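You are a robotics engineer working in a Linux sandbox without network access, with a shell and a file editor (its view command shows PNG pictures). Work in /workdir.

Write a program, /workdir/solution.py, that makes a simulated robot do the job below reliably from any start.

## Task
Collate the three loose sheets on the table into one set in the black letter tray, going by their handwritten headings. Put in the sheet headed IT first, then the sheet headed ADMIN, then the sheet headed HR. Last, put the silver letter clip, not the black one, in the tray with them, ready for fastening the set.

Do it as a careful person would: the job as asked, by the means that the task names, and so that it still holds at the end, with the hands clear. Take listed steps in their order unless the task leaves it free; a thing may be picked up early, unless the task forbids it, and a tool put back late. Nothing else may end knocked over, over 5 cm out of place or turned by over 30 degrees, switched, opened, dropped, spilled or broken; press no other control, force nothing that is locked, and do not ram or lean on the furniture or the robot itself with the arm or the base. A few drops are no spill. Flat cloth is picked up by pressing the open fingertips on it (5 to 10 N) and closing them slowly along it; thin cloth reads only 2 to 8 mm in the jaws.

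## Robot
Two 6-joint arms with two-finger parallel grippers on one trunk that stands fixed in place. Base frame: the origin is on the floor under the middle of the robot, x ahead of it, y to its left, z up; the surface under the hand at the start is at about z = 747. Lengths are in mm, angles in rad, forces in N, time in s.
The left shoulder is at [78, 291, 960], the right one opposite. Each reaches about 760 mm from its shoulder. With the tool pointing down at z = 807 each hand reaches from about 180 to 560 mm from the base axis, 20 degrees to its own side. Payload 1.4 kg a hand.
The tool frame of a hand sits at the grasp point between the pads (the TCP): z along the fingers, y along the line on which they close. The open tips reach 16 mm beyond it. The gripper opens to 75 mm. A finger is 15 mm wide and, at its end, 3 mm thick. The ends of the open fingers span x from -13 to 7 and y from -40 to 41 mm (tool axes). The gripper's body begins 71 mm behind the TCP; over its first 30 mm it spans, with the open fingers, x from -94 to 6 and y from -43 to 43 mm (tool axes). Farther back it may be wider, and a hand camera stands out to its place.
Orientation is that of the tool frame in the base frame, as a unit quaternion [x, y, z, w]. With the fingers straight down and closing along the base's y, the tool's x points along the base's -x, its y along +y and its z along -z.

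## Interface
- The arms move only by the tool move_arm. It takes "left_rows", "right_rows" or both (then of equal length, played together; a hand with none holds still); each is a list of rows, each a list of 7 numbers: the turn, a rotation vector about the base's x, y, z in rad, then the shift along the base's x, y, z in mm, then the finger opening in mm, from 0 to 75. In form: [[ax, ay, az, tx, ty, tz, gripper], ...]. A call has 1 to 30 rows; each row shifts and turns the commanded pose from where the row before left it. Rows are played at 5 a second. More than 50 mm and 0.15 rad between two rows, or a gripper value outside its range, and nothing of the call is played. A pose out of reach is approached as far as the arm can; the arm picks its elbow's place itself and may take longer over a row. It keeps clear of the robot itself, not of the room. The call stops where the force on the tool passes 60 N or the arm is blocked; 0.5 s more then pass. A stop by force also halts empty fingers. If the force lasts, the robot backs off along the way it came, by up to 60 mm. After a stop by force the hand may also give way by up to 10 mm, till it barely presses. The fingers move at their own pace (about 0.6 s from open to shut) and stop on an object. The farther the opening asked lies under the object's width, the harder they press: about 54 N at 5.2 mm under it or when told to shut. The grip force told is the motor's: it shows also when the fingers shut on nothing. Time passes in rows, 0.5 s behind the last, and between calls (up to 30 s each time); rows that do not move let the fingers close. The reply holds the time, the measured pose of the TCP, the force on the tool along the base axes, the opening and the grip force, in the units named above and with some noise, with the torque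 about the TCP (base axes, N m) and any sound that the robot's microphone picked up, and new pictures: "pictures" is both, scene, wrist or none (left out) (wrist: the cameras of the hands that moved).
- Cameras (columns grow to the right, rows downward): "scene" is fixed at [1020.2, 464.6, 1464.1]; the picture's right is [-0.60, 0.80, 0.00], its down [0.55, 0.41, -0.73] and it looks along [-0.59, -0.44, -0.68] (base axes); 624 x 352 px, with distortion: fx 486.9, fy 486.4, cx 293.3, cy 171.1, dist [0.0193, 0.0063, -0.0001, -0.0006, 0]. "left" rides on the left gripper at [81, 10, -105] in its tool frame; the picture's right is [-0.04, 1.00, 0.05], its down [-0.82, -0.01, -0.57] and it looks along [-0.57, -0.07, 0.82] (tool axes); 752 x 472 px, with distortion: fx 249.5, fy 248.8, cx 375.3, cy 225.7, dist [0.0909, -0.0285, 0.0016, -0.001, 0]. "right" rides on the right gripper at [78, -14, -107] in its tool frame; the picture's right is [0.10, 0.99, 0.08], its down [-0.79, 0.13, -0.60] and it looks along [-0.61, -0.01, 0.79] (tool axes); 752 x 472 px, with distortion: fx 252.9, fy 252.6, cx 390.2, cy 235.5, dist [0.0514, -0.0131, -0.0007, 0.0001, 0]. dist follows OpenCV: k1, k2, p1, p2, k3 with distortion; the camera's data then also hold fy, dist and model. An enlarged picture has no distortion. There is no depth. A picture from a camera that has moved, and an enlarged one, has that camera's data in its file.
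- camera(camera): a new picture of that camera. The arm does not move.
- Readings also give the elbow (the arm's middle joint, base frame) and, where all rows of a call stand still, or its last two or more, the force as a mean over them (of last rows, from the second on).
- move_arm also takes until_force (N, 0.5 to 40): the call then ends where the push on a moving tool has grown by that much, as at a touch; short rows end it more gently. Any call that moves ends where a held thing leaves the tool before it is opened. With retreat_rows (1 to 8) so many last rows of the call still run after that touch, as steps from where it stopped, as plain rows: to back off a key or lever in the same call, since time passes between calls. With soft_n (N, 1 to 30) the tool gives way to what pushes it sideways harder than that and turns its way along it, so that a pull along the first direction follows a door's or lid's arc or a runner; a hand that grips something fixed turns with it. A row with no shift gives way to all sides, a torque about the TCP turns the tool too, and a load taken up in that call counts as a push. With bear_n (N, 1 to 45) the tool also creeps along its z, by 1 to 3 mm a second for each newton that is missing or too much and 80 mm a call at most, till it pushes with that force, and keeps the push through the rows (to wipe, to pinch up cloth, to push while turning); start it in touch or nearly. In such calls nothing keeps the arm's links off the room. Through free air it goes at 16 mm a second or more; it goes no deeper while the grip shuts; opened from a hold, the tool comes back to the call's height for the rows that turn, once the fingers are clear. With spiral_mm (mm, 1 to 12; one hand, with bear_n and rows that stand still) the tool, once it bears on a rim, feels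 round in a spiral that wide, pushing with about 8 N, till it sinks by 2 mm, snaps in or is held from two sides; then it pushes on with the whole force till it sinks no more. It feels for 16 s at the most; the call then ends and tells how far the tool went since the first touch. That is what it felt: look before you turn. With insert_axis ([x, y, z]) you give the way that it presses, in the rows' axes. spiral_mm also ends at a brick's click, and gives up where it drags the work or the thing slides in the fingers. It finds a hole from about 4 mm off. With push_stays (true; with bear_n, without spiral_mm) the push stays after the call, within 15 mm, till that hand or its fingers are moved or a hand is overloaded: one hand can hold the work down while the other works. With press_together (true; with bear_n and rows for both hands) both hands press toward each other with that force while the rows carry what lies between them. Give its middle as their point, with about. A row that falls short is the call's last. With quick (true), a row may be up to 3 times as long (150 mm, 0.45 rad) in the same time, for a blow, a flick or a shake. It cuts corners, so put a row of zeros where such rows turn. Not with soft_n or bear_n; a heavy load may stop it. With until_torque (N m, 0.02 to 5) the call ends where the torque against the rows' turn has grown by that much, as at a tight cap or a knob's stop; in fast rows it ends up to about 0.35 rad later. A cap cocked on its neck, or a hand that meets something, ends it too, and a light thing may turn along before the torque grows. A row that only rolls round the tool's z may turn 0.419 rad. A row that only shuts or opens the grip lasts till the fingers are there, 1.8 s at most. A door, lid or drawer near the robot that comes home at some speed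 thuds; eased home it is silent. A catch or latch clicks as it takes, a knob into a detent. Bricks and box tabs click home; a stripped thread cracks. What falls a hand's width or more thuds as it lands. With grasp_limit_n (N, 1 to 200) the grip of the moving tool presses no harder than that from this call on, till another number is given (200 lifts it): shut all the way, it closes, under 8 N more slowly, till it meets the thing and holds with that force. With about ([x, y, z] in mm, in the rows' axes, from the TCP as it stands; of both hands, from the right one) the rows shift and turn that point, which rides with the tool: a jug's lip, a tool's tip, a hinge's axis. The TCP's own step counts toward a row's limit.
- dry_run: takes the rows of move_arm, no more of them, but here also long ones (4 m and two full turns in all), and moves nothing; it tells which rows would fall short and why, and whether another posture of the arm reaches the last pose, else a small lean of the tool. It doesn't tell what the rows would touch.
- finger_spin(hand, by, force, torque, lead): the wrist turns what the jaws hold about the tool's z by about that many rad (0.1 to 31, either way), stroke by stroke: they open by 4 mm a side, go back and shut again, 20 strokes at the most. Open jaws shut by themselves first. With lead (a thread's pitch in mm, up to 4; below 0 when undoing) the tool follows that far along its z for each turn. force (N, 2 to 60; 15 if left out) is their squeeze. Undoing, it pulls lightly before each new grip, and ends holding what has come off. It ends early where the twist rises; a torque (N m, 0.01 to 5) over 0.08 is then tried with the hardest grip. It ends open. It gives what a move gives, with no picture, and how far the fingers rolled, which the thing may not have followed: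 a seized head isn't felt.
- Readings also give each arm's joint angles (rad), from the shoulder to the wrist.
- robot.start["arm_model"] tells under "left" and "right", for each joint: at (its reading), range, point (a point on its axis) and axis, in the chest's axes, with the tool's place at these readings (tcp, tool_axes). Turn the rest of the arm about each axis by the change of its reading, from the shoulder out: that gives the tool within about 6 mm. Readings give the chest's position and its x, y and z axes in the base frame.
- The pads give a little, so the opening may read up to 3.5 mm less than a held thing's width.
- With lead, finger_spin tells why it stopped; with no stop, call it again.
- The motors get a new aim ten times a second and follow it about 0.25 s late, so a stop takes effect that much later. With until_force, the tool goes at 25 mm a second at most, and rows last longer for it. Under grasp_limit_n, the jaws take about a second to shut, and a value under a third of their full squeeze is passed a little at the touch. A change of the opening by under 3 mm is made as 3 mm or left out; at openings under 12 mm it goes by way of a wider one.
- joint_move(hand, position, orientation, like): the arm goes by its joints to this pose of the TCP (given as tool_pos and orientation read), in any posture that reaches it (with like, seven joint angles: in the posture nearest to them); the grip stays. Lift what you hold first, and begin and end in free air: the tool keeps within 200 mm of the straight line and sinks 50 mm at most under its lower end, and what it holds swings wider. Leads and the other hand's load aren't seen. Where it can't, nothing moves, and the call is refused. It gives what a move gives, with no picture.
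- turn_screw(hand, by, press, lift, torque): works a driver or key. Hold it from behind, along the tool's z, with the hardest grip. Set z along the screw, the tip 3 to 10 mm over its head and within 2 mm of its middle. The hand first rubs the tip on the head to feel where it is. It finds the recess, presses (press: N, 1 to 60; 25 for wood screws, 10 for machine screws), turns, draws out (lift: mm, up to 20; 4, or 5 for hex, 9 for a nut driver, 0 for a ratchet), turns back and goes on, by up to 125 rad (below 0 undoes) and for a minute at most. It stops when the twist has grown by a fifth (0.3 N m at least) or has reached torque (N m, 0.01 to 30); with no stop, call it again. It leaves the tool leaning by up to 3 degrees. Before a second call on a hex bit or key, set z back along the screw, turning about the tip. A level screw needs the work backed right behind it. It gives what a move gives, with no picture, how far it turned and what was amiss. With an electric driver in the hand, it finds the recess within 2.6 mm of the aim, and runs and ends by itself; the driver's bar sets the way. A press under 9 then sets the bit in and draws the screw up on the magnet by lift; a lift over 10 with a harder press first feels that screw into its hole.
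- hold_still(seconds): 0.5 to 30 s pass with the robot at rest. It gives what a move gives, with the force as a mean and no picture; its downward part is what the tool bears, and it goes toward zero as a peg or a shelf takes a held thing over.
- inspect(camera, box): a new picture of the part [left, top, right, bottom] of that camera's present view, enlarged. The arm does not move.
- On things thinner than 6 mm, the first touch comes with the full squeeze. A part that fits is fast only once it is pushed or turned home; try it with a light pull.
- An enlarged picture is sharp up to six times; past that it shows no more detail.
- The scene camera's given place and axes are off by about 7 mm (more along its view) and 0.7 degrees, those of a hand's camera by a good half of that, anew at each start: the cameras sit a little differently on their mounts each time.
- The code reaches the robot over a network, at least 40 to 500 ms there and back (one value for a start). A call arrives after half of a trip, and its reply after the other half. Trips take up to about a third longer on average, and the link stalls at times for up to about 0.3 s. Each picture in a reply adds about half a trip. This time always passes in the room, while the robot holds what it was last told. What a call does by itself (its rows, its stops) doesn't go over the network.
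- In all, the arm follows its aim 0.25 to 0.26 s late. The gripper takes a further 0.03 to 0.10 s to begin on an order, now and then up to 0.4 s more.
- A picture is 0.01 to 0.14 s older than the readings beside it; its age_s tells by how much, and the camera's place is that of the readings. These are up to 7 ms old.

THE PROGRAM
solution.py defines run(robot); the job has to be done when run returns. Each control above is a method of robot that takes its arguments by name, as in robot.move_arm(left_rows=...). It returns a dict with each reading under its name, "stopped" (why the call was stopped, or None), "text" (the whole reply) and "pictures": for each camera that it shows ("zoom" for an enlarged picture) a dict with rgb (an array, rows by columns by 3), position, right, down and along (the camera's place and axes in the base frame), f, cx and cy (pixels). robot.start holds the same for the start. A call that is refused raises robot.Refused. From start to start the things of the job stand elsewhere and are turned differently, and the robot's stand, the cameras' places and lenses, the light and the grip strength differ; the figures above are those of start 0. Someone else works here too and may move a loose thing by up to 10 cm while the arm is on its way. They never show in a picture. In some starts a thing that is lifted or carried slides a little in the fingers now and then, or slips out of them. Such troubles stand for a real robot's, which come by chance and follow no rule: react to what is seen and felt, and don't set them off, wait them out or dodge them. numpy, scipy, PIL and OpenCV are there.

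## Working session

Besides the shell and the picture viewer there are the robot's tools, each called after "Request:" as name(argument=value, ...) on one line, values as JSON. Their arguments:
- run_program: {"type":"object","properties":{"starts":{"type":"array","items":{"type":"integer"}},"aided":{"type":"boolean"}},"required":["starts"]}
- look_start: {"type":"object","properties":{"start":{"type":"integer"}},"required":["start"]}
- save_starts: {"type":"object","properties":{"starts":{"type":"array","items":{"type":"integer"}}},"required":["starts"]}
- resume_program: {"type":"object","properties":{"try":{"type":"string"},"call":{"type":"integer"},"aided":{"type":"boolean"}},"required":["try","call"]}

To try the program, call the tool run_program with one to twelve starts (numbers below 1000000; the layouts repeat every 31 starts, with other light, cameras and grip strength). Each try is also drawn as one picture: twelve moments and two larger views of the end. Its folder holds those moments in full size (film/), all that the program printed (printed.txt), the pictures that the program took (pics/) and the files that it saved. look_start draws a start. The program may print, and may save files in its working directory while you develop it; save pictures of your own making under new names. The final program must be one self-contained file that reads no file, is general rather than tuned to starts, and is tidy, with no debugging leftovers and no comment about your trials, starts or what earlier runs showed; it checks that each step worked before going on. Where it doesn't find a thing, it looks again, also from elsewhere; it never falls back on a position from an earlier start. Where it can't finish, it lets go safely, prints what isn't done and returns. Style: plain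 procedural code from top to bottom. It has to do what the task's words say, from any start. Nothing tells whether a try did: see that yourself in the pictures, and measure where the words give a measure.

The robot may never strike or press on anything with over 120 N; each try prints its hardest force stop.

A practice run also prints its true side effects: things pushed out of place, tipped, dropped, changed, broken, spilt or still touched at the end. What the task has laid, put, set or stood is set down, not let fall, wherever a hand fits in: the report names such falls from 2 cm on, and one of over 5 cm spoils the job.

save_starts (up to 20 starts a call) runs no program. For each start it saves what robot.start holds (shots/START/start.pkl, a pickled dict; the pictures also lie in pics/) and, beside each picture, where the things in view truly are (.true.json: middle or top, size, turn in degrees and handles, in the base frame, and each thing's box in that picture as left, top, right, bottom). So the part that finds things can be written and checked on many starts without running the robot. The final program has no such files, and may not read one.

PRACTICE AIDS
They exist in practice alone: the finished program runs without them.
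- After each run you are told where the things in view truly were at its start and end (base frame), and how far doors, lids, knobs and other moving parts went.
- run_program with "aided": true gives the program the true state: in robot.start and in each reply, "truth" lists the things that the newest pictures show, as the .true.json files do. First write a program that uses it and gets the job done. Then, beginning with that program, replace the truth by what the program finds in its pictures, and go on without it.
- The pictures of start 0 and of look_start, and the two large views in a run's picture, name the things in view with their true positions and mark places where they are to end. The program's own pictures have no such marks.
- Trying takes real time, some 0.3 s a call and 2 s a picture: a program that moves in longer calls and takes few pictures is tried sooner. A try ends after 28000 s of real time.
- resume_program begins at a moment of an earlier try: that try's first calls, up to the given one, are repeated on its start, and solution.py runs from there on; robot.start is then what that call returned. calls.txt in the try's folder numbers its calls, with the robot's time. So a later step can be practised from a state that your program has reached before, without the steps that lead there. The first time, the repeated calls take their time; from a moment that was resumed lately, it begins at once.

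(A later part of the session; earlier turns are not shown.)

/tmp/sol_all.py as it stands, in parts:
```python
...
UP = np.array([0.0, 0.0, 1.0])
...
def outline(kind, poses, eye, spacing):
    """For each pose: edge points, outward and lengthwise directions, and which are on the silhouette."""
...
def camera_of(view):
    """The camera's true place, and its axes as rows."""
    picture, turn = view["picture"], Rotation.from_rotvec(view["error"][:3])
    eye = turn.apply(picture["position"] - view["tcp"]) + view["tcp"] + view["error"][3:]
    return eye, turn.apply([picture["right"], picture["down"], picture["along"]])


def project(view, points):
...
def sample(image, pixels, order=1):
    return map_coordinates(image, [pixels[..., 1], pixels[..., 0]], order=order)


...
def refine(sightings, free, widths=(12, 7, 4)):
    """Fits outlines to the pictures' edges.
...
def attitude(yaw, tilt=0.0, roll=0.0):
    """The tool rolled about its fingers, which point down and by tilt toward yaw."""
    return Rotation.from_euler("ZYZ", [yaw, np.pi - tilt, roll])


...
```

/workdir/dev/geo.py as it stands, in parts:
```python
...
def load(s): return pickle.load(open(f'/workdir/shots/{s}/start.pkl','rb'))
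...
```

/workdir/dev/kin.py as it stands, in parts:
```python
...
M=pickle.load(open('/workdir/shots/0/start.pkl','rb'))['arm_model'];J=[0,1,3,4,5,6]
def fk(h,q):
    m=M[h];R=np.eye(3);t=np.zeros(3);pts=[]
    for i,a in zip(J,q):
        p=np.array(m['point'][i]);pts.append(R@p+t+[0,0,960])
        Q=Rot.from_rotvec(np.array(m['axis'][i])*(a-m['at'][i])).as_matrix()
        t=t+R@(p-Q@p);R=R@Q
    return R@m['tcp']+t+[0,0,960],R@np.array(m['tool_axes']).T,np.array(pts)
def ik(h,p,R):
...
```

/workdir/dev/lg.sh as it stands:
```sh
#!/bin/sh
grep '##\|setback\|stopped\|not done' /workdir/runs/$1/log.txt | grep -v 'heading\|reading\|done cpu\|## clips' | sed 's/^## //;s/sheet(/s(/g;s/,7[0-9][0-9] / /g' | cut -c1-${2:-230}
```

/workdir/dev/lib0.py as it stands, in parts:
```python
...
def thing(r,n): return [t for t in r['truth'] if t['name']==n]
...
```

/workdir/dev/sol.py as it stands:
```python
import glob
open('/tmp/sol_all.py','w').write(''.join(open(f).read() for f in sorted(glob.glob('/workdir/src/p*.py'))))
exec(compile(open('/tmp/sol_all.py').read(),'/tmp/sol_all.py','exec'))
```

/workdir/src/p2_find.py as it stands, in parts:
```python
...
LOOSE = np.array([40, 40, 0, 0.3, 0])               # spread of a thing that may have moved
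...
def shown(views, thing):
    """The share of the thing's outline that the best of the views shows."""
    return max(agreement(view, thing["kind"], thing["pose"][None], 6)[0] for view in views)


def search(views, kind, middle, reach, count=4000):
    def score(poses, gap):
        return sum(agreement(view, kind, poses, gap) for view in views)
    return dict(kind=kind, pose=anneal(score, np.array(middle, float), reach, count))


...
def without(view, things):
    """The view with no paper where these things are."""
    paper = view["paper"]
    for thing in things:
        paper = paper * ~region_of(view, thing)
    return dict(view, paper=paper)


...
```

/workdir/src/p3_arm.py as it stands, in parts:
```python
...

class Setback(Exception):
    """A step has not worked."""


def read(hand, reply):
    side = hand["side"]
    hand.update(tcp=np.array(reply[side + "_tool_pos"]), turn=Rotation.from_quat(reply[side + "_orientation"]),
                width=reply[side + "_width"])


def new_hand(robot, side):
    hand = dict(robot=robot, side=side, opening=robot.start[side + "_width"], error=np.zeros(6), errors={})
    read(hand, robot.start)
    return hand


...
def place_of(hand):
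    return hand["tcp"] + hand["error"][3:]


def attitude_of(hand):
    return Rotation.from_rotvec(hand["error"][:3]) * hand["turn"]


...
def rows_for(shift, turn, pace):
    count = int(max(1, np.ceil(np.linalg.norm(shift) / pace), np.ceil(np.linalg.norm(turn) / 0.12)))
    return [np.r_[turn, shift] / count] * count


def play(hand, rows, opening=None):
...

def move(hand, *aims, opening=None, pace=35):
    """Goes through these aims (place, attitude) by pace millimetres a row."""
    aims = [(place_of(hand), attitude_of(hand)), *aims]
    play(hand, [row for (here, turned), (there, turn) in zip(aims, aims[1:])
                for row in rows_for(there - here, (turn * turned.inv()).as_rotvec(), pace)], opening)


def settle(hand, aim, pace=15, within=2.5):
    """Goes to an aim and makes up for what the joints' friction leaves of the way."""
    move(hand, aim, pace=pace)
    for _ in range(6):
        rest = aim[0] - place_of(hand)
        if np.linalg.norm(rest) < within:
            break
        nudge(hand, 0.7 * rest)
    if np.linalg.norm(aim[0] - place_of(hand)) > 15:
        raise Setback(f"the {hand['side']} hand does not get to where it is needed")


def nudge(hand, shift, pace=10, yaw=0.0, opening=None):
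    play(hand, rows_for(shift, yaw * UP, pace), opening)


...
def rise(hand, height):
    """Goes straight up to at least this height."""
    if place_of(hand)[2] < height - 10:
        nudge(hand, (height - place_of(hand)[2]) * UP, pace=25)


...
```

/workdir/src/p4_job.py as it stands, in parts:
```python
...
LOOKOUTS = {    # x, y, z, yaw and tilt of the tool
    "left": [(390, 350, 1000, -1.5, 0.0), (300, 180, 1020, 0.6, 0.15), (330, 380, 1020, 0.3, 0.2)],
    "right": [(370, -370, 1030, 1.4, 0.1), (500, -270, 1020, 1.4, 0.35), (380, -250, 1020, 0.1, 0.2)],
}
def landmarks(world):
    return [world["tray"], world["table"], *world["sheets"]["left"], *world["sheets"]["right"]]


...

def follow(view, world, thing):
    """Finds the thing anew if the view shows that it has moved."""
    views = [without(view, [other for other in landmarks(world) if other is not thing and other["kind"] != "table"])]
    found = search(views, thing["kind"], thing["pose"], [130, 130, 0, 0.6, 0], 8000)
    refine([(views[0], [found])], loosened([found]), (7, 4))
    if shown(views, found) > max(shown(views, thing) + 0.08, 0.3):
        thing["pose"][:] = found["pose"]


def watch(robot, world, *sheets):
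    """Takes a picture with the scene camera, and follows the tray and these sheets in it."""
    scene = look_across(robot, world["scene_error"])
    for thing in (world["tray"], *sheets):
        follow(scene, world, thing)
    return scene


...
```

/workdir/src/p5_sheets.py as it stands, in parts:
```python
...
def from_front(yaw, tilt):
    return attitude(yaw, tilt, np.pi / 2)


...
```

```bash
cd /workdir; awk '$1>=222 && $1<=246' runs/020_start19/log.txt | grep -- '->' | cut -c1-112 | sed 's/file_sheet.//'; for s in 0 16; do dev/lg.sh 020_start$s 400 | grep 'MOVED\|setback\|TRUE take_at\|TRUE add' | cut -c1-230; grep SHORT runs/020_start$s/log.txt | cut -c1-100; done; cat dev/kin.py
```

```text
   225 take_at_edge/move r [56,-146,-128] -> [ 428.7 -404.2  997.1] F [-4,2,-1] w 50.3  SHORT
   228 take_at_edge/move r [71,-131,-172] -> [ 461.2 -462.9  916.9] F [-1,1,1] w 50.3  SHORT
   229 take_at_edge/settle/move r [44,-65,-155] -> [ 483.6 -493.5  839.3] F [-4,5,1] w 50.3  SHORT
   230 take_at_edge/settle/nudge r [15,-24,-54] -> [ 486.8 -498.   824.8] F [-4,4,1] w 50.3  SHORT
   231 take_at_edge/settle/nudge r [13,-21,-44] -> [ 488.5 -499.9  815.6] F [-2,3,1] w 50.3  SHORT
   232 take_at_edge/settle/nudge r [12,-19,-37] -> [ 489.7 -502.7  805.6] F [0,2,1] w 50.3  SHORT
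   233 take_at_edge/settle/nudge r [11,-17,-30] -> [ 491.4 -504.8  803.6] F [-2,2,1] w 50.3  SHORT
   234 take_at_edge/settle/nudge r [10,-16,-29] -> [ 492.2 -506.5  800.5] F [0,1,2] w 50.3  SHORT
   235 take_at_edge/settle/nudge r [9,-15,-27] -> [ 491.3 -506.8  792.9] F [0,0,1] w 50.3  SHORT
   236 find_headed/look_over/go_to_lookout/rise/nudge r [0,0,137] -> [ 490.3 -504.9  826.3] F [5,-4,-3] w 50.3  
   237 sheet/find_headed/look_over/go_to_lookout/move r [4,224,194] -> [ 489.2 -473.1  853.6] F [6,-7,0] w 0.0  
   242 find_headed/look_over/go_to_lookout/rise/nudge r [0,0,74] -> [ 488.6 -471.9  862.8] F [1,-1,-2] w 0.0  SH
   243 sheet/find_headed/look_over/go_to_lookout/move r [-130,91,164] -> [ 478.6 -464.7  877.3] F [8,-7,0] w 0.0
TRUE take_at_edge [503,83,747] 41 [[-142,114,30],[-156,-90,18],[138,-111,4],[152,97,17]]1.0 [[-370,-220,7],[-300,-416,10],[-20,-318,1],[-92,-120,0]]1.0 [[-81,-213,1],[-30,-417,2],[258,-346,3],[208,-143,4]]1.0 ([537.0, 353.0, 755.0
TRUE take_at_edge [503,83,747] 41 [[-141,112,5],[-148,-98,5],[148,-109,4],[155,100,17]]1.0 [[-143,113,6],[-143,-98,5],[154,-98,4],[153,111,21]]1.0 [[-360,-231,7],[-319,-436,3],[-28,-378,3],[-69,-172,4]]1.0 ([537.0, 353.0, 755.0], 
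TRUE add_clip [503,86,747] 41 [[-140,112,5],[-148,-98,4],[149,-109,4],[155,99,15]]1.0 [[-142,113,6],[-144,-97,5],[154,-99,4],[153,109,20]]1.0 [[-142,113,6],[-144,-97,7],[154,-99,8],[153,109,21]]1.0 ([476.0, 75.0, 760.0], 166.0)
   12 file_sheet/stand_aside/go_to_lookout/move r [2,1,2] -> [ 367.8 -371.2 1028.3] F [-3,1,-3] w 0.
   20 file_sheet/scoop/move l [-109,237,-99] -> [375.3 432.6 926.5] F [-5,-9,1] w 30.0  SHORT
   40 file_sheet/nudge l [18,8,140] -> [388.1 399.6 967.3] F [5,7,-1] w 1.5  SHORT
   56 sheet/find_headed/look_over/go_to_lookout/move r [132,101,-8] -> [ 409.6 -339.6 1023.5] F [-8,
   96 ke_at_edge/stroke/look_over/go_to_lookout/move r [-127,-77,98] -> [ 396.  -366.3 1012.9] F [5,
   120 ke_at_edge/stroke/look_over/go_to_lookout/move r [-108,-93,97] -> [ 372.9 -371.6 1024.6] F [3
   124 file_sheet/take_at_edge/move r [52,-64,-155] -> [ 371.6 -372.9 1023.8] F [-3,0,-1] w 50.5  SH
   147 file_sheet/stand_aside/go_to_lookout/move r [-6,-358,92] -> [ 370.  -331.3 1016.2] F [4,-1,2]
   151 sheet/find_headed/look_over/go_to_lookout/move r [125,53,2] -> [ 430.2 -306.7 1018.2] F [-5,0
   189 ke_at_edge/stroke/look_over/go_to_lookout/move r [-147,-58,97] -> [ 412.1 -367.1 1006.4] F [4
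   212 ke_at_edge/stroke/look_over/go_to_lookout/move r [-135,-68,99] -> [ 384.3 -368.2 1022.3] F [4
   216 file_sheet/take_at_edge/move r [39,-78,-152] -> [ 382.4 -372.1 1016.7] F [-4,2,-2] w 50.5  SH
   238 file_sheet/stand_aside/go_to_lookout/move r [-10,-362,90] -> [ 364.7 -321.1 1017.1] F [0,2,-2
   246 add_clip/take_clip/move l [207,-31,-132] -> [502.  360.9 957.7] F [3,1,3] w 74.8  SHORT
   286 add_clip/go_to_lookout/rise/nudge l [0,0,129] -> [472.1  75.  915.6] F [-2,0,1] w 65.0  SHORT
TRUE take_at_edge [491,141,750] 52 [[-152,118,10],[-170,-91,15],[125,-117,4],[142,92,11]]1.0 [[-320,-184,1],[-271,-388,0],[18,-320,1],[-31,-116,4]]1.0 [[-81,-213,1],[-31,-416,2],[257,-347,3],[208,-143,4]]1.0 ([435.0, 444.0, 758.0]
setback: the sheet is not in the fingers
TRUE take_at_edge [491,141,750] 52 [[-152,118,10],[-170,-91,15],[125,-117,4],[142,92,11]]1.0 [[-367,-188,8],[-317,-391,10],[-29,-321,1],[-80,-117,4]]1.0 [[-81,-213,1],[-31,-416,2],[257,-347,3],[208,-143,4]]1.0 ([435.0, 444.0, 758.
MOVED v61 tray(481,124 50.4 s1.040) by [-15,-1] 0.43>0.62
MOVED v62 tray(490,136 51.0 s1.040) by [15,1] 0.47>0.60
TRUE take_at_edge [491,141,750] 52 [[-131,117,6],[-147,-92,7],[149,-116,4],[163,92,16]]1.0 [[-161,92,14],[-158,-116,15],[139,-112,5],[135,97,7]]1.0 [[-367,-230,7],[-314,-432,4],[-27,-355,3],[-81,-152,4]]1.0 ([435.0, 444.0, 758.0],
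MOVED v85 tray(484,126 49.9 s1.040) by [-11,-2] 0.40>0.63
MOVED v95 tray(490,136 50.9 s1.040) by [11,2] 0.45>0.54
TRUE add_clip [491,141,750] 52 [[-130,118,5],[-147,-92,4],[150,-114,4],[163,95,18]]1.0 [[-160,94,6],[-157,-115,4],[139,-111,5],[136,99,9]]1.0 [[-160,94,6],[-159,-114,11],[137,-115,7],[137,94,10]]1.0 ([470.0, 157.0, 763.0], 123.0)
   3 survey/go_to_lookout/move r [-21,-66,105] -> [ 372.  -365.4 1024.2] F [-3,2,-4] w 0.0  SHORT
   13 file_sheet/stand_aside/go_to_lookout/move r [-2,-5,6] -> [ 371.4 -368.2 1027.4] F [1,2,-1] w 0
   21 file_sheet/scoop/move l [-152,208,-92] -> [308.6 469.2 928.6] F [-2,-7,1] w 30.0  SHORT
   37 file_sheet/scoop/nudge l [-27,-31,8] -> [311.6 440.3 778. ] F [-1,8,4] w 30.0  SHORT
   41 file_sheet/nudge l [16,12,140] -> [334.7 438.  996.9] F [-1,0,-2] w 1.6  SHORT
   56 sheet/find_headed/look_over/go_to_lookout/move r [129,98,-7] -> [ 399.6 -343.2 1026.5] F [-5,0
   63 sheet/find_headed/look_over/go_to_lookout/move r [-24,-21,0] -> [ 398.8 -343.7 1025.2] F [-6,0
   119 file_sheet/take_at_edge/move r [145,-3,-162] -> [ 383.4 -363.6 1023.8] F [-5,0,-2] w 49.5  SH
   122 file_sheet/take_at_edge/move r [144,11,-204] -> [ 386.3 -362.8 1015.7] F [-5,2,-3] w 49.5  SH
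   123 file_sheet/take_at_edge/settle/move r [144,19,-259] -> [ 403.7 -359.5  983. ] F [-5,3,-2] w 4
   129 file_sheet/take_at_edge/settle/move r [16,51,-1] -> [ 535.6 -328.4  757. ] F [-1,1,0] w 49.5 
   131 file_sheet/take_at_edge/settle/nudge r [5,9,2] -> [ 542.2 -302.1  757. ] F [-2,0,0] w 49.5  S
   136 find_headed/look_over/go_to_lookout/rise/nudge r [0,0,172] -> [ 540.4 -291.6  762.6] F [-1,-1
   137 sheet/find_headed/look_over/go_to_lookout/move r [-36,28,253] -> [ 520.1 -272.3  907.4] F [4,
   144 find_headed/look_over/go_to_lookout/rise/nudge r [0,0,25] -> [ 517.  -272.6  912. ] F [7,0,1]
   145 sheet/find_headed/look_over/go_to_lookout/move r [-145,-87,121] -> [ 444.5 -313.8  973.9] F [
   177 file_sheet/take_at_edge/move r [104,14,-167] -> [ 378.7 -367.7 1033.7] F [-4,2,-2] w 49.5  SH
   180 file_sheet/take_at_edge/move r [112,27,-215] -> [ 386.3 -364.  1012.4] F [-5,2,-3] w 49.5  SH
   204 sheet/find_headed/look_over/go_to_lookout/move r [126,95,-12] -> [ 399.8 -345.3 1024.9] F [-4
   209 sheet/find_headed/look_over/go_to_lookout/move r [-24,-19,2] -> [ 399.5 -346.8 1023.7] F [2,0
   263 file_sheet/take_at_edge/move r [140,-13,-162] -> [ 382.5 -365.3 1023.1] F [-4,1,-2] w 49.5  S
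   266 file_sheet/take_at_edge/move r [142,0,-204] -> [ 389.2 -365.2 1008.9] F [-4,1,-2] w 49.5  SHO
   291 add_clip/stand_aside/go_to_lookout/move r [-8,-12,4] -> [ 373.2 -366.4 1024. ] F [0,1,-2] w 0
import numpy as np,pickle
from scipy.spatial.transform import Rotation as Rot
from scipy.optimize import least_squares
M=pickle.load(open('/workdir/shots/0/start.pkl','rb'))['arm_model'];J=[0,1,3,4,5,6]
def fk(h,q):
    m=M[h];R=np.eye(3);t=np.zeros(3);pts=[]
    for i,a in zip(J,q):
        p=np.array(m['point'][i]);pts.append(R@p+t+[0,0,960])
        Q=Rot.from_rotvec(np.array(m['axis'][i])*(a-m['at'][i])).as_matrix()
        t=t+R@(p-Q@p);R=R@Q
    return R@m['tcp']+t+[0,0,960],R@np.array(m['tool_axes']).T,np.array(pts)
def ik(h,p,R):
    m=M[h];lo,hi=np.array(m['range'])[J].T;best=None
    s=1 if h=='left' else -1
    for q7 in(0,1.5,-1.5):
        q0=np.clip([-s*np.arctan2(p[1]-300*s,p[0]-60),.7,1.6,.5,1.57,q7],lo+.01,hi-.01)
        def f(q):
            a,B,_=fk(h,q);return np.r_[a-p,200*Rot.from_matrix(B@R.as_matrix().T).as_rotvec()]
        r=least_squares(f,q0,bounds=(lo,hi))
        if best is None or r.cost<best.cost:best=r
        if r.cost<1e-3:break
    return best.x,np.sqrt(2*best.cost),np.minimum(best.x-lo,hi-best.x).min(),fk(h,best.x)[2]
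```

```bash
cd /workdir; cat > /tmp/a.py <<'E'
import sys;sys.path.insert(0,'dev')
from kin import *
import sol as V
np.set_printoptions(precision=2,suppress=True,linewidth=200)
m=M['right'];print(m['range'])
for q in ([0,0,0,0,1.57,0],[0,.7,1.6,.5,1.57,0]):
    p,R,P=fk('right',q);print(q,np.round(p),np.round(R[:,2],2),np.round(P).astype(int).tolist())
print(np.round(m['axis'],2).tolist(),m['at'])
def t(n,p,R,h='right'): q,e,mg,P=ik(h,np.array(p,float),R);print(n,q,round(e),round(mg,2))
for h in V.LOOKOUTS:
  for *p,y,tl in V.LOOKOUTS[h]: t('look',p,V.attitude(y,tl),h)
t('edge19',[500,-530,760],V.from_front(.92,1.15));t('edge19hi',[485,-550,900],V.from_front(.92,1.15));t('edge16',[530,-330,760],V.from_front(1.15,1.15));t('edge16hi',[520,-365,900],V.from_front(1.15,1.15))
t('up19',[617,-331,1131],V.from_front(.68,1.2));t('up19b',[543,-113,1134],V.from_front(.68,1.25));t('lay7',[326,-52,800],V.from_front(.1,1.0))
E
python /tmp/a.py
```

```text
[[-2.58309, 3.01942], [-1.53589, 2.05949], [0.0, 0.0], [0.03491, 3.05433], [-1.53589, 1.53589], [0.03491, 3.10669], [-2.05949, 2.05949]]
[0, 0, 0, 0, 1.57, 0] [  64. -300. 1709.] [0. 0. 1.] [[60, -300, 919], [80, -300, 960], [80, -300, 1224], [20, -300, 1469], [-19, -300, 1543], [20, -300, 1578]]
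[0, 0.7, 1.6, 0.5, 1.57, 0] [ 512. -300.  802.] [ 0.33  0.   -0.94] [[60, -300, 919], [80, -300, 960], [250, -300, 1162], [473, -300, 1043], [535, -300, 987], [509, -300, 940]]
[[0.0, 0.0, 1.0], [-0.69, 0.72, 0.0], [0.0, 0.0, 0.0], [-0.69, 0.72, 0.0], [-0.69, 0.72, 0.0], [-0.72, -0.69, -0.01], [-0.0, 0.01, -1.0]] [0.76777, 0.29322, 0.0, 1.41162, 1.43152, 1.56259, 0.76428]
look [-0.02  0.24  1.48  1.42  1.57 -1.52] 0 0.11
look [0.41 0.01 1.64 1.41 1.7  1.  ] 0 0.12
look [-0.29  0.03  1.62  1.29  1.57  0.01] 0 0.24
look [-0.14  0.19  1.41  1.54  1.47 -1.54] 1 0.0
look [ 0.04  0.63  0.84  1.54  1.23 -1.33] 14 0.0
look [0.15 0.19 1.44 1.31 1.58 0.05] 0 0.22
edge19 [-0.78  1.68  0.24  1.37  0.44 -0.19] 13 0.17
edge19hi [-0.82  1.32  0.43  1.54  0.44 -0.2 ] 22 0.0
edge16 [-0.39  1.26  1.14  0.68  0.42  0.06] 0 0.39
edge16hi [-0.47  1.06  0.93  1.25  0.42 -0.12] 0 0.29
up19 [-0.34  0.71  0.81  0.7   0.66  1.04] 0 0.62
up19b [0.14 0.19 1.64 0.11 1.06 1.38] 0 0.68
lay7 [ 0.93  0.52  2.77 -0.99  2.23  2.06] 9 0.0
```

```bash
cd /workdir
python - <<'E'
p='src/p3_arm.py';s=open(p).read()
s=s.replace('''

class Setback''','''JOINTS = [0, 1, 3, 4, 5, 6]                         # those of the arm's model that turn
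LOWER_MARGIN = [0.1, 0.1, 0.5, 0.1, 0.33, 0.1]      # from their limits, and from a straight elbow or wrist
UPPER_MARGIN = [0.1, 0.1, 0.1, 0.08, 0.33, 0.1]


class Setback''')
s=s.replace('''width=reply[side + "_width"])''','''width=reply[side + "_width"], angles=np.array(reply[side + "_joint angles"])[JOINTS])''')
s=s.replace('''    read(hand, robot.start)
    return hand
''','''    hand["model"] = {name: np.array(values) for name, values in robot.start["arm_model"][side].items()}
    hand["chest"] = np.array(robot.start["chest position"])
    read(hand, robot.start)
    return hand


def tool_at(hand, angles):
    """The tool's place and its rotation matrix at these joint angles."""
    model = hand["model"]
    turns = Rotation.from_rotvec(model["axis"][JOINTS] * (angles - model["at"][JOINTS])[:, None]).as_matrix()
    place, frame = model["tcp"], model["tool_axes"].T
    for turn, point in zip(turns[::-1], model["point"][JOINTS][::-1]):
        place, frame = turn @ (place - point) + point, turn @ frame
    return hand["chest"] + place, frame


def reachable(hand, aims):
    """For each of these aims in turn, the nearest that the arm can take. The attitude gives way first."""
    def misfit(angles, place, frame):
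        there, turned = tool_at(hand, angles)
        return np.r_[there - place, 25 * (turned - frame).ravel()]

    low, high = hand["model"]["range"][JOINTS].T + [LOWER_MARGIN, np.negative(UPPER_MARGIN)]
    shift, turn = hand["error"][3:], Rotation.from_rotvec(hand["error"][:3])
    angles, nearest = np.clip(hand["angles"], low, high), []
    for aim in aims:
        angles = least_squares(misfit, angles, bounds=(low, high), args=(aim[0] - shift, (turn.inv() * aim[1]).as_matrix()),
                               xtol=1e-4, ftol=1e-4).x
        place, frame = tool_at(hand, angles)
        nearest.append((place + shift, turn * Rotation.from_matrix(frame)))
    return nearest


def in_reach(hand, aim):
    place, turn = reachable(hand, [aim])[0]
    return np.linalg.norm(place - aim[0]) < 2 and (turn * aim[1].inv()).magnitude() < 0.03
''')
a=s.index('def move(');b=s.index('def settle(')
s=s[:a]+'''def move(hand, *aims, opening=None, pace=35):
    """Goes through these aims (place, attitude) by pace millimetres a row, as nearly as the arm can."""
    def rows_between(one, other, pace):
        return rows_for(other[0] - one[0], (other[1] * one[1].inv()).as_rotvec(), pace)

    way = [(place_of(hand), attitude_of(hand))]
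    for aim in aims:
        for row in rows_between(way[-1], aim, pace):
            way.append((way[-1][0] + row[3:], Rotation.from_rotvec(row[:3]) * way[-1][1]))
    way[1:] = reachable(hand, way[1:])
    if np.linalg.norm(way[-1][0] - aims[-1][0]) > 15:
        raise Setback(f"a place is out of the {hand['side']} hand's reach")
    play(hand, [row for one, other in zip(way, way[1:]) for row in rows_between(one, other, pace + 5)], opening)


'''+s[b:]
s=s.replace('''        nudge(hand, (height - place_of(hand)[2]) * UP, pace=25)''','''        move(hand, (np.r_[place_of(hand)[:2], height], attitude_of(hand)), pace=25)''')
open(p,'w').write(s)

p='src/p4_job.py';s=open(p).read()
a=s.index('def follow(');b=s.index('def watch(')
s=s[:a]+'''def follow(view, world, thing):
    """Finds the thing anew if the view shows that it has left its place."""
    view = without(view, [other for other in landmarks(world) if other is not thing and other["kind"] != "table"])
    if bare(view, thing) > 0.06:
        found = search([view], thing["kind"], thing["pose"], [130, 130, 0, 0.6, 0], 8000)
        if bare(view, found) < bare(view, thing) - 0.06 and shown([view], found) > 0.3:
            thing["pose"][:] = found["pose"]
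    refine([(view, [thing])], [(thing["pose"], thing["pose"].copy(), LOOSE / 10)], (5, 3))


'''+s[b:]
open(p,'w').write(s)
p='src/p2_find.py';s=open(p).read()
s=s.replace('''def search(''','''def bare(view, thing):
    """The share of the thing's outline inside which the view shows the bare table."""
    points, outward, _, seen = outline(thing["kind"], thing["pose"][None], camera_of(view)[0], 15)
    return sample(view["table"] * (1 - view["dim"]), project(view, points - 5 * outward)[seen]).mean()


def search(''')
open(p,'w').write(s)
E
cat > /tmp/a.py <<'E'
import sys;sys.path.insert(0,'dev')
import pickle,time,numpy as np,sol as V
d=pickle.load(open('shots/0/start.pkl','rb'));print([k for k in d],list(d['arm_model']['left']))
class R: start=d
h=V.new_hand(R,'right');print(V.tool_at(h,h['angles'])[0],h['tcp'])
for *p,y,tl in V.LOOKOUTS['right']:
    t=time.time();a=V.attitude(y,tl);r=V.reachable(h,[(np.array(p),a)])[0];print(r[0].round(),(r[1]*a.inv()).as_rotvec().round(2),time.time()-t)
E
python /tmp/a.py
```

```text
['stopped', 'text', 'time', 'left_tool_pos', 'left_orientation', 'left_force', 'left_ft_torque', 'left_width', 'left_finger_force', 'left_joint angles', 'left_elbow', 'right_tool_pos', 'right_orientation', 'right_force', 'right_ft_torque', 'right_width', 'right_finger_force', 'right_joint angles', 'right_elbow', 'chest position', 'chest axes', 'pictures', 'arm_model'] ['at', 'range', 'point', 'axis', 'slides', 'tcp', 'tool_axes']
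[265.70135715 -57.17022086 999.08435943] [265.8 -57.  999.3]
[ 370. -370. 1030.] [-0.02 -0.07 -0.01] 0.006578207015991211
[ 500. -270. 1020.] [ 0.   -0.11 -0.03] 0.006363391876220703
[ 380. -250. 1020.] [ 0. -0. -0.] 0.004404783248901367
```

```bash
cd /workdir && cat build.sh && wc -l src/*.py && cat src/p1*.py src/p2*.py
```

```text
#!/bin/sh
cd /workdir; cat src/p*.py > solution.py
[ "$1" = final ] || cat dev/trace.py >> solution.py
python -m pyflakes solution.py 2>/dev/null; python -c "import ast;ast.parse(open('solution.py').read())"
  219 src/p1_vision.py
  180 src/p2_find.py
  186 src/p3_arm.py
  127 src/p4_job.py
  199 src/p5_sheets.py
  106 src/p6_clip.py
 1017 total
"""Collates three sheets in the letter tray by their headings and adds the silver clip."""
import itertools

import cv2
import numpy as np
from scipy.ndimage import map_coordinates
from scipy.optimize import least_squares
from scipy.spatial.transform import Rotation

HEADINGS = ("IT", "ADMIN", "HR")
UP = np.array([0.0, 0.0, 1.0])
SHEET = np.array([148.5, 105.0])        # half length and half width of A4
TRAY = np.array([158.5, 118.0, 57.0])   # half length, half width and height at scale 1
TABLE_HEIGHT = 750.0                    # roughly; the survey measures it
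RANDOM = np.random.default_rng(0)


# ---------------------------------------------------------------- geometry
# A thing is a dict with its kind and its pose [x, y, z, yaw, scale]. Its own x runs
# along its length, away from the table's front edge, and its own y to the left.

def axes(yaw):
    """The level unit vectors ahead and to the left at this yaw."""
    return np.array([np.cos(yaw), np.sin(yaw), 0.0]), np.array([-np.sin(yaw), np.cos(yaw), 0.0])


def wrap(angle, period=2 * np.pi):
    return (angle + period / 2) % period - period / 2


def to_base(pose, points):
    return np.asarray(points, float) @ np.array([*axes(pose[3]), UP]) + pose[:3]


def to_own(pose, points):
    return (np.asarray(points, float) - pose[:3]) @ np.array([*axes(pose[3]), UP]).T


def sample_edges(edges, spacing):
    """Points along edges (start, end, normal of one face, normal of the other face)."""
    rows = []
    for start, end, one, other in np.array(edges, float):
        length = np.linalg.norm(end - start)
        count = max(1, round(length / spacing))
        outward = (one + other) / np.linalg.norm(one + other)
        for i in range(count):
            rows.append([start + (end - start) * (i + 0.5) / count, outward, (end - start) / length, one, other])
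    return np.array(rows)


def edges_of(kind):
    x, y, z = np.eye(3)
    if kind == "clip":
        return clip_edges()
    if kind == "table":
        return [(-700 * y, 200 * y, z - 0.01 * x, -z - 0.01 * x)]
    a, b = (SHEET if kind == "sheet" else TRAY[:2])[:, None] * np.array([x, y])
    sides = [(a - b, a + b, x), (b - a, b + a, y), (-b - a, -b + a, -y), (-a - b, -a + b, -x)]
    if kind == "sheet":
        return [(p, q, 0.01 * out + z, 0.01 * out - z) for p, q, out in sides]
    top, lip, post, foot = TRAY[2] * z, 3 * x + 11 * z, 32 * y, 0.965
    edges = [(p + top, q + top, out, z) for p, q, out in sides[:3]]
    edges += [(p * foot, q * foot, out, -z) for p, q, out in sides]
    return edges + [(-a - b + post + lip, -a + b - post + lip, -x, z)]


def outline(kind, poses, eye, spacing):
    """For each pose: edge points, outward and lengthwise directions, and which are on the silhouette."""
    model = sample_edges(edges_of(kind), spacing)
    turns = Rotation.from_rotvec(poses[:, 3:4] * UP).as_matrix()
    points, outward, along, one, other = (model[:, i] @ turns.transpose(0, 2, 1) for i in range(5))
    points = points * poses[:, None, 4:] + poses[:, None, :3]
    sight = eye - points
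    return points, outward, along, (sight * one).sum(-1) * (sight * other).sum(-1) < 0


# ---------------------------------------------------------------- pictures
# A view is a picture with its camera and with the hand's error: the turn about the TCP
# and the shift that lead from the pose that was read to the true one.

def ramp(value, zero, one):
    return np.clip((value - zero) / (one - zero), 0, 1)


def make_view(picture, tcp, error):
    """Sorts the pixels into table top, paper and dark, against the table's own colour."""
    logs = np.log(cv2.GaussianBlur(picture["rgb"].astype(np.float32), (0, 0), 1.2) + 4)
    light = logs[..., :2].mean(-1)
    blue = logs[..., 2] - light
    wood = light > np.percentile(light, 97) - 0.6
    wood &= blue < np.percentile(blue[wood], 5) + 0.14
    light, blue = light - np.median(light[wood]), blue - np.median(blue[wood])
    dark = ramp(light, -0.85, -1.25)
    table = ramp(blue, 0.17, 0.09) * (1 - dark)
    paper = ramp(blue, 0.21, 0.31) * (1 - dark)
    return dict(picture=picture, tcp=np.array(tcp), error=np.array(error, float), light=light, blue=blue,
                dark=dark, bright=1 - dark, dim=ramp(light, -0.15, -0.3) * (1 - dark), table=table, paper=paper)


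def camera_of(view):
    """The camera's true place, and its axes as rows."""
    picture, turn = view["picture"], Rotation.from_rotvec(view["error"][:3])
    eye = turn.apply(picture["position"] - view["tcp"]) + view["tcp"] + view["error"][3:]
    return eye, turn.apply([picture["right"], picture["down"], picture["along"]])


def project(view, points):
    picture = view["picture"]
    eye, frame = camera_of(view)
    local = (points - eye) @ frame.T
    depth = np.maximum(local[..., 2], 1e-2)
    x, y = local[..., 0] / depth, local[..., 1] / depth
    k1, k2, p1, p2, k3 = picture.get("dist", np.zeros(5))
    r2 = np.minimum(x * x + y * y, 4.0)
    radial = 1 + r2 * (k1 + r2 * (k2 + r2 * k3)) + np.clip(2 * (p2 * x + p1 * y), -0.1, 0.1)
    return np.stack([picture["f"] * (x * radial + p2 * r2) + picture["cx"],
                     picture.get("fy", picture["f"]) * (y * radial + p1 * r2) + picture["cy"]], -1)


def sample(image, pixels, order=1):
    return map_coordinates(image, [pixels[..., 1], pixels[..., 0]], order=order)


def edge_votes(view, kind, inner, outer):
    """How much each pair of pixels looks like the inside and the outside of a thing of this kind."""
    def at(name, pixels):
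        return sample(view[name], pixels, 0)

    inside, outside = at("light", inner), at("light", outer)
    if kind == "tray":      # its glossy walls mirror the table, so they are only somewhat darker
        black = ramp(inside, -0.3, -0.55)
        return black * ramp(outside - inside, 0.2, 0.45) * at("bright", outer) - 0.5 * (1 - black) * at("table", inner)
    drop = ramp(inside - outside, 0.15, 0.35)       # as from the table to the floor
    if kind == "table":
        return at("table", inner) * at("bright", outer) * np.maximum(drop, 1 - at("table", outer))
    return at("paper", inner) * np.maximum(at("table", outer), drop * at("dim", outer)) - 0.5 * at("table", inner)


def agreement(view, kind, poses, gap, turns=None):
    """How much of the outline the picture shows at each pose, also with the camera turned further."""
    points, outward, _, seen = outline(kind, poses, camera_of(view)[0], 30)
    inner, outer = points - gap * outward, points + gap * outward
    if turns is not None:
        pivot, turns = view["tcp"] + view["error"][3:], Rotation.from_rotvec(turns).as_matrix()
        inner, outer = (inner - pivot) @ turns + pivot, (outer - pivot) @ turns + pivot
    votes = edge_votes(view, kind, project(view, inner), project(view, outer))
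    return (votes * seen).sum(-1) / np.maximum(seen.sum(-1), 1)


def anneal(score, middle, reach, count=4000):
    """The values within reach of the middle that score best, by a random search from coarse to fine."""
    reach = np.array(reach, float)
    tries = middle + reach * RANDOM.uniform(-1, 1, (count, len(reach)))
    tries[:40] = middle
    step = reach * 1.5 / count ** (1 / np.count_nonzero(reach))
    for gap in (24, 18, 13, 10, 7, 5, 5):
        best = tries[np.argsort(-score(tries, gap) - score(tries, gap / 2))[:40]]
        tries = np.vstack([best, np.repeat(best, 20, 0) + step * RANDOM.normal(size=(800, len(reach)))])
        step = step * 0.7
    return best[0]


def falling_image(view, thing):
    """An image whose values fall from the thing's inside to its outside."""
    if thing["kind"] == "sheet":
        return view["blue"] + 0.3 * view["light"]
    if thing["kind"] == "tray":
        return -np.exp(view["light"])
    face_shows = to_own(thing["pose"], camera_of(view)[0])[0] < -60
    return np.exp(view["light"]) if face_shows else -view["blue"]


def match_edges(view, thing, width):
    """Finds the picture's edges within this many pixels of the thing's outline."""
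    points, outward, along, seen = (v[0] for v in outline(thing["kind"], thing["pose"][None], camera_of(view)[0], 8))
    pixels = project(view, points)
    normal = (project(view, points + along) - pixels)[:, ::-1] * [1, -1]
    normal /= np.linalg.norm(normal, axis=1, keepdims=True) + 1e-9
    normal *= np.sign(((project(view, points + outward) - pixels) * normal).sum(1, keepdims=True))
    steps = np.arange(-width, width + 0.1, 0.25)
    line, across = pixels[:, None] + normal[:, None] * steps[:, None], normal[:, None]
    image = falling_image(view, thing)
    gate = edge_votes(view, thing["kind"], line - 3.5 * across, line + 3.5 * across) > 0.4
    strength = (sample(image, line - across) - sample(image, line + across)) * gate * (1 - 0.2 * (steps / width) ** 2)
    peak = strength.argmax(1)
    normal[outward[:, 2] < -0.5] *= 0.3       # the tray's foot blurs into its shadow, so it counts less
    found = np.flatnonzero(seen & (strength.max(1) > 0.03) & (abs(steps[peak]) < width))
    return found, line[found, peak[found]], normal[found]


def refine(sightings, free, widths=(12, 7, 4)):
    """Fits outlines to the pictures' edges.

    sightings: (view, things) pairs; all things are kept at the first one's height.
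    free: (array, expected values, spread) for each array to adjust in place; spread 0 holds a value.
    """
    spread = np.concatenate([s for _, _, s in free])
    middle = np.concatenate([m for _, m, _ in free])
    values = np.concatenate([a for a, _, _ in free])
    loose = spread > 0

    def misfit(x, pairs):
        values[loose] = middle[loose] + x * spread[loose]
        for (array, _, _), part in zip(free, np.split(values, np.cumsum([len(a) for a, _, _ in free]))):
            array[:] = part
        errors = [x]
        for view, thing, (found, pixels, normal) in pairs:
            thing["pose"][2] = pairs[0][1]["pose"][2]
            points = to_base(thing["pose"], models[thing["kind"]][found] * thing["pose"][4])
            off = ((project(view, points) - pixels) * normal).sum(1)
            errors.append(0.5 * np.sign(off) * np.sqrt(np.log1p(off * off)))
        return np.concatenate(errors)

    models = {kind: sample_edges(edges_of(kind), 8)[:, 0] for kind in ("table", "tray", "sheet")}
    x = (values - middle)[loose] / spread[loose]
    for width in widths:
        pairs = [(view, thing, match_edges(view, thing, width)) for view, things in sightings for thing in things]
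        x = least_squares(misfit, x, args=(pairs,), max_nfev=30).x
        misfit(x, pairs)


# ---------------------------------------------------------------- finding things

LOOSE = np.array([40, 40, 0, 0.3, 0])               # spread of a thing that may have moved
HAND_ERROR = np.array([0.06] * 3 + [7.0] * 3)       # spread of a hand's error
SCENE_ERROR = np.array([0.012] * 3 + [8.0] * 3)     # and of the scene camera's


def shown(views, thing):
    """The share of the thing's outline that the best of the views shows."""
    return max(agreement(view, thing["kind"], thing["pose"][None], 6)[0] for view in views)


def bare(view, thing):
    """The share of the thing's outline inside which the view shows the bare table."""
    points, outward, _, seen = outline(thing["kind"], thing["pose"][None], camera_of(view)[0], 15)
    return sample(view["table"] * (1 - view["dim"]), project(view, points - 5 * outward)[seen]).mean()


def search(views, kind, middle, reach, count=4000):
    def score(poses, gap):
        return sum(agreement(view, kind, poses, gap) for view in views)
    return dict(kind=kind, pose=anneal(score, np.array(middle, float), reach, count))


def loosened(things):
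    return [(thing["pose"], thing["pose"].copy(), LOOSE) for thing in things]


def aim_view(view, things):
    """Turns the view's camera until the things lie where the picture shows them."""
    def score(turns, gap):
        return sum(agreement(view, thing["kind"], thing["pose"][None], gap, turns) for thing in things)
    view["error"][:3] += anneal(score, np.zeros(3), [0.2] * 3, 3000)


def region(view, corners):
    """The mask of the pixels that the hull of these corners covers."""
    steps = np.linspace(0, 1, 12)[:, None, None, None]
    pixels = project(view, (corners[:, None] * steps + corners * (1 - steps)).reshape(-1, 3))
    mask = np.zeros(view["light"].shape, np.uint8)
    cv2.fillConvexPoly(mask, cv2.convexHull(np.int32(np.clip(pixels, -3000, 3000))), 1)
    return mask > 0


def corners_of(pose, half, heights=(0,)):
    return to_base(pose, [(i * half[0], j * half[1], z) for i in (-1, 1) for j in (-1, 1) for z in heights])


def region_of(view, thing):
    size = TRAY * thing["pose"][4] + 4 if thing["kind"] == "tray" else np.r_[SHEET + 6, 0]
    return region(view, corners_of(thing["pose"], size, (0, size[2])))


def without(view, things):
    """The view with no paper where these things are."""
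    paper = view["paper"]
    for thing in things:
        paper = paper * ~region_of(view, thing)
    return dict(view, paper=paper)


def find_sheets(views, world, side):
    """The sheets on the table to this side of the tray, also those that lie partly under others."""
    table, sign = world["table"]["pose"], 1 if side == "left" else -1
    middle = to_base(table, [300, to_own(table, world["tray"]["pose"][:3])[1] + sign * 330, 0])
    sheets = []
    for _ in HEADINGS:
        rest = [without(view, [world["tray"], *sheets]) for view in views]
        sheet = search(rest, "sheet", [*middle, table[3], 1], [280, 210, 0, np.pi / 2, 0], 12000)
        if shown(rest, sheet) < 0.2:
            break
        refine([(view, [sheet]) for view in views], loosened([sheet]))
        sheet["pose"][3] = table[3] + wrap(sheet["pose"][3] - table[3], np.pi)
        sheets.append(sheet)
    return sheets


def flatten(view, image, pose, half, step, height=0):
    """The image as seen from straight above a pose: rows run toward its near end, columns to its right."""
    x, y = np.meshgrid(np.arange(half[0], -half[0], -step), np.arange(half[1], -half[1], -step), indexing="ij")
    pixels = project(view, to_base(pose, np.stack([x, y, 0 * x + height], -1))).astype(np.float32)
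    return cv2.remap(image, pixels, None, cv2.INTER_LINEAR)


# ---------------------------------------------------------------- headings

LEGIBLE = 0.55      # the least score of a heading
STROKES = {     # block capitals, one unit high
    "A": [[(0, 0), (0.35, 1), (0.7, 0)], [(0.12, 0.35), (0.58, 0.35)]],
    "D": [[(0, 0), (0, 1), (0.35, 0.92), (0.6, 0.65), (0.6, 0.35), (0.35, 0.08), (0, 0)]],
    "H": [[(0, 0), (0, 1)], [(0.55, 0), (0.55, 1)], [(0, 0.5), (0.55, 0.5)]],
    "I": [[(0, 0), (0, 1)]],
    "M": [[(0, 0), (0.05, 1), (0.38, 0.4), (0.7, 1), (0.75, 0)]],
    "N": [[(0, 0), (0, 1), (0.55, 0), (0.55, 1)]],
    "R": [[(0, 0), (0, 1), (0.4, 1), (0.58, 0.85), (0.5, 0.62), (0, 0.48), (0.6, 0)]],
    "T": [[(0, 1), (1, 1)], [(0.5, 1), (0.5, 0)]],
}


def write_word(word, height, stretch, slant, rise):
    """The word in one of many hands, at a pixel a millimetre."""
    strokes, left = [], 0
    for letter in word:
        strokes += [np.array(stroke) + [left, 0] for stroke in STROKES[letter]]
        left = np.vstack(strokes)[:, 0].max() + 0.2
    strokes = [stroke @ [[stretch, -rise * stretch], [slant, -1]] * height for stroke in strokes]
    low, high = np.vstack(strokes).min(0) - 6, np.vstack(strokes).max(0) + 6
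    image = np.zeros(np.int32(high - low)[::-1], np.uint8)
    cv2.polylines(image, [np.int32((stroke - low) * 16) for stroke in strokes], False, 255, 1, cv2.LINE_AA, 4)
    return cv2.GaussianBlur(image.astype(np.float32), (0, 0), 1.5)


def ink_of(view, pose):
    """How much darker than the paper round it each square millimetre of the sheet is."""
    page = flatten(view, view["picture"]["rgb"][..., 1:].mean(-1).astype(np.float32), pose, SHEET - 2, 0.5)
    page = cv2.resize(page, None, fx=0.5, fy=0.5, interpolation=cv2.INTER_AREA) + 1
    blank = cv2.medianBlur(np.uint8(np.clip(page, 1, 255)), 15).astype(np.float32)
    lit = cv2.erode(np.uint8(blank > 0.45 * np.percentile(blank, 80)), np.ones((7, 7)))
    return np.float32(ramp(1 - page / blank, 0.03, 0.2) * lit)


def heading_scores(view, pose):
    """How well each heading matches the writing at either end of the sheet, either way up."""
    ink = cv2.GaussianBlur(np.pad(ink_of(view, pose), 12), (0, 0), 1.5)
    ink += RANDOM.normal(0, 0.02, ink.shape).astype(np.float32)     # blank paper matches nothing
    ends = [ink[:68], ink[-68:], ink[:68][::-1, ::-1].copy(), ink[-68:][::-1, ::-1].copy()]
    hands = list(itertools.product((18, 21, 24, 28), (0.75, 0.85, 0.97, 1.1, 1.25), (0, 0.25), (-0.12, 0, 0.12)))
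    return {word: max(cv2.matchTemplate(end, written, cv2.TM_CCOEFF_NORMED).max()
                      for written in (write_word(word, *hand) for hand in hands) for end in ends)
            for word in HEADINGS}


# ---------------------------------------------------------------- the clip
# Its own x runs from the jaws to the handles. Polished metal takes on any colour, so its edges are matched.

def clip_edges():
    x, y, z = np.eye(3)
    lines = [[(-24, -25, 2), (-24, 25, 2), (-8, 25, 17), (-8, -25, 17), (-24, -25, 2)],
             [(-8, 24, 12), (6, 24, 10), (6, 17, 10)], [(-8, -24, 12), (6, -24, 10), (6, -17, 10)],
             [(-8, 17, 17), (12, 17, 25), (19, 12, 28), (22, 4, 29), (22, -4, 29), (19, -12, 28), (12, -17, 25), (-8, -17, 17)]]
    edges = []
    for line in lines:
        for start, end in zip(np.array(line[:-1]), np.array(line[1:])):
            edges.append((start, end, np.cross(end - start, z), np.zeros(3)))
    return edges


def clip_agreement(view, poses, gap):
    points, across, along, _ = outline("clip", poses, camera_of(view)[0], 4)
    votes = 0
    for direction, weight in ((across, 1.0), (along, -0.5)):
        one, other = project(view, points - gap * direction), project(view, points + gap * direction)
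        step = np.hypot(sample(view["light"], one) - sample(view["light"], other),
                        sample(view["blue"], one) - sample(view["blue"], other))
        votes = votes + weight * np.tanh(step / 0.3)
    return votes.mean(-1)


def fit_clip(view, middle, reach):
    pose = anneal(lambda poses, gap: clip_agreement(view, poses, 1.5 + gap / 8), np.array(middle, float), reach, 6000)
    face = flatten(view, np.exp(view["light"]), pose, (20, 16), 1, 17)
    return dict(kind="clip", pose=pose, fit=clip_agreement(view, pose[None], 2)[0], shine=np.percentile(face, 90))


def find_clips(view, world, middle, half):
    """The clip-sized things round a place on the table, each with how well the clip's shape fits."""
    ground = np.maximum(view["table"], region_of(view, world["tray"]))
    for sheet in world["sheets"]["left"] + world["sheets"]["right"]:
        ground = np.maximum(ground, region_of(view, sheet) * (1 - view["dark"]))
    area = np.array([*middle[:2], world["table"]["pose"][2], 0, 1])
    blobs = np.uint8(flatten(view, np.float32(ground), area, (half, half), 2, 10) < 0.5)
    _, _, boxes, middles = cv2.connectedComponentsWithStats(cv2.morphologyEx(blobs, cv2.MORPH_OPEN, np.ones((4, 4))))
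    clips = []
    for (_, _, width, height, size), (column, row) in zip(boxes[1:], middles[1:]):
        if 500 < 4 * size < 5000 and 2 * max(width, height) < 100:
            place = to_base(area, [half - 2 * row, half - 2 * column, 0])
            clips.append(fit_clip(view, [*place, 0, 1], [15, 15, 0, np.pi, 0]))
    return clips
```

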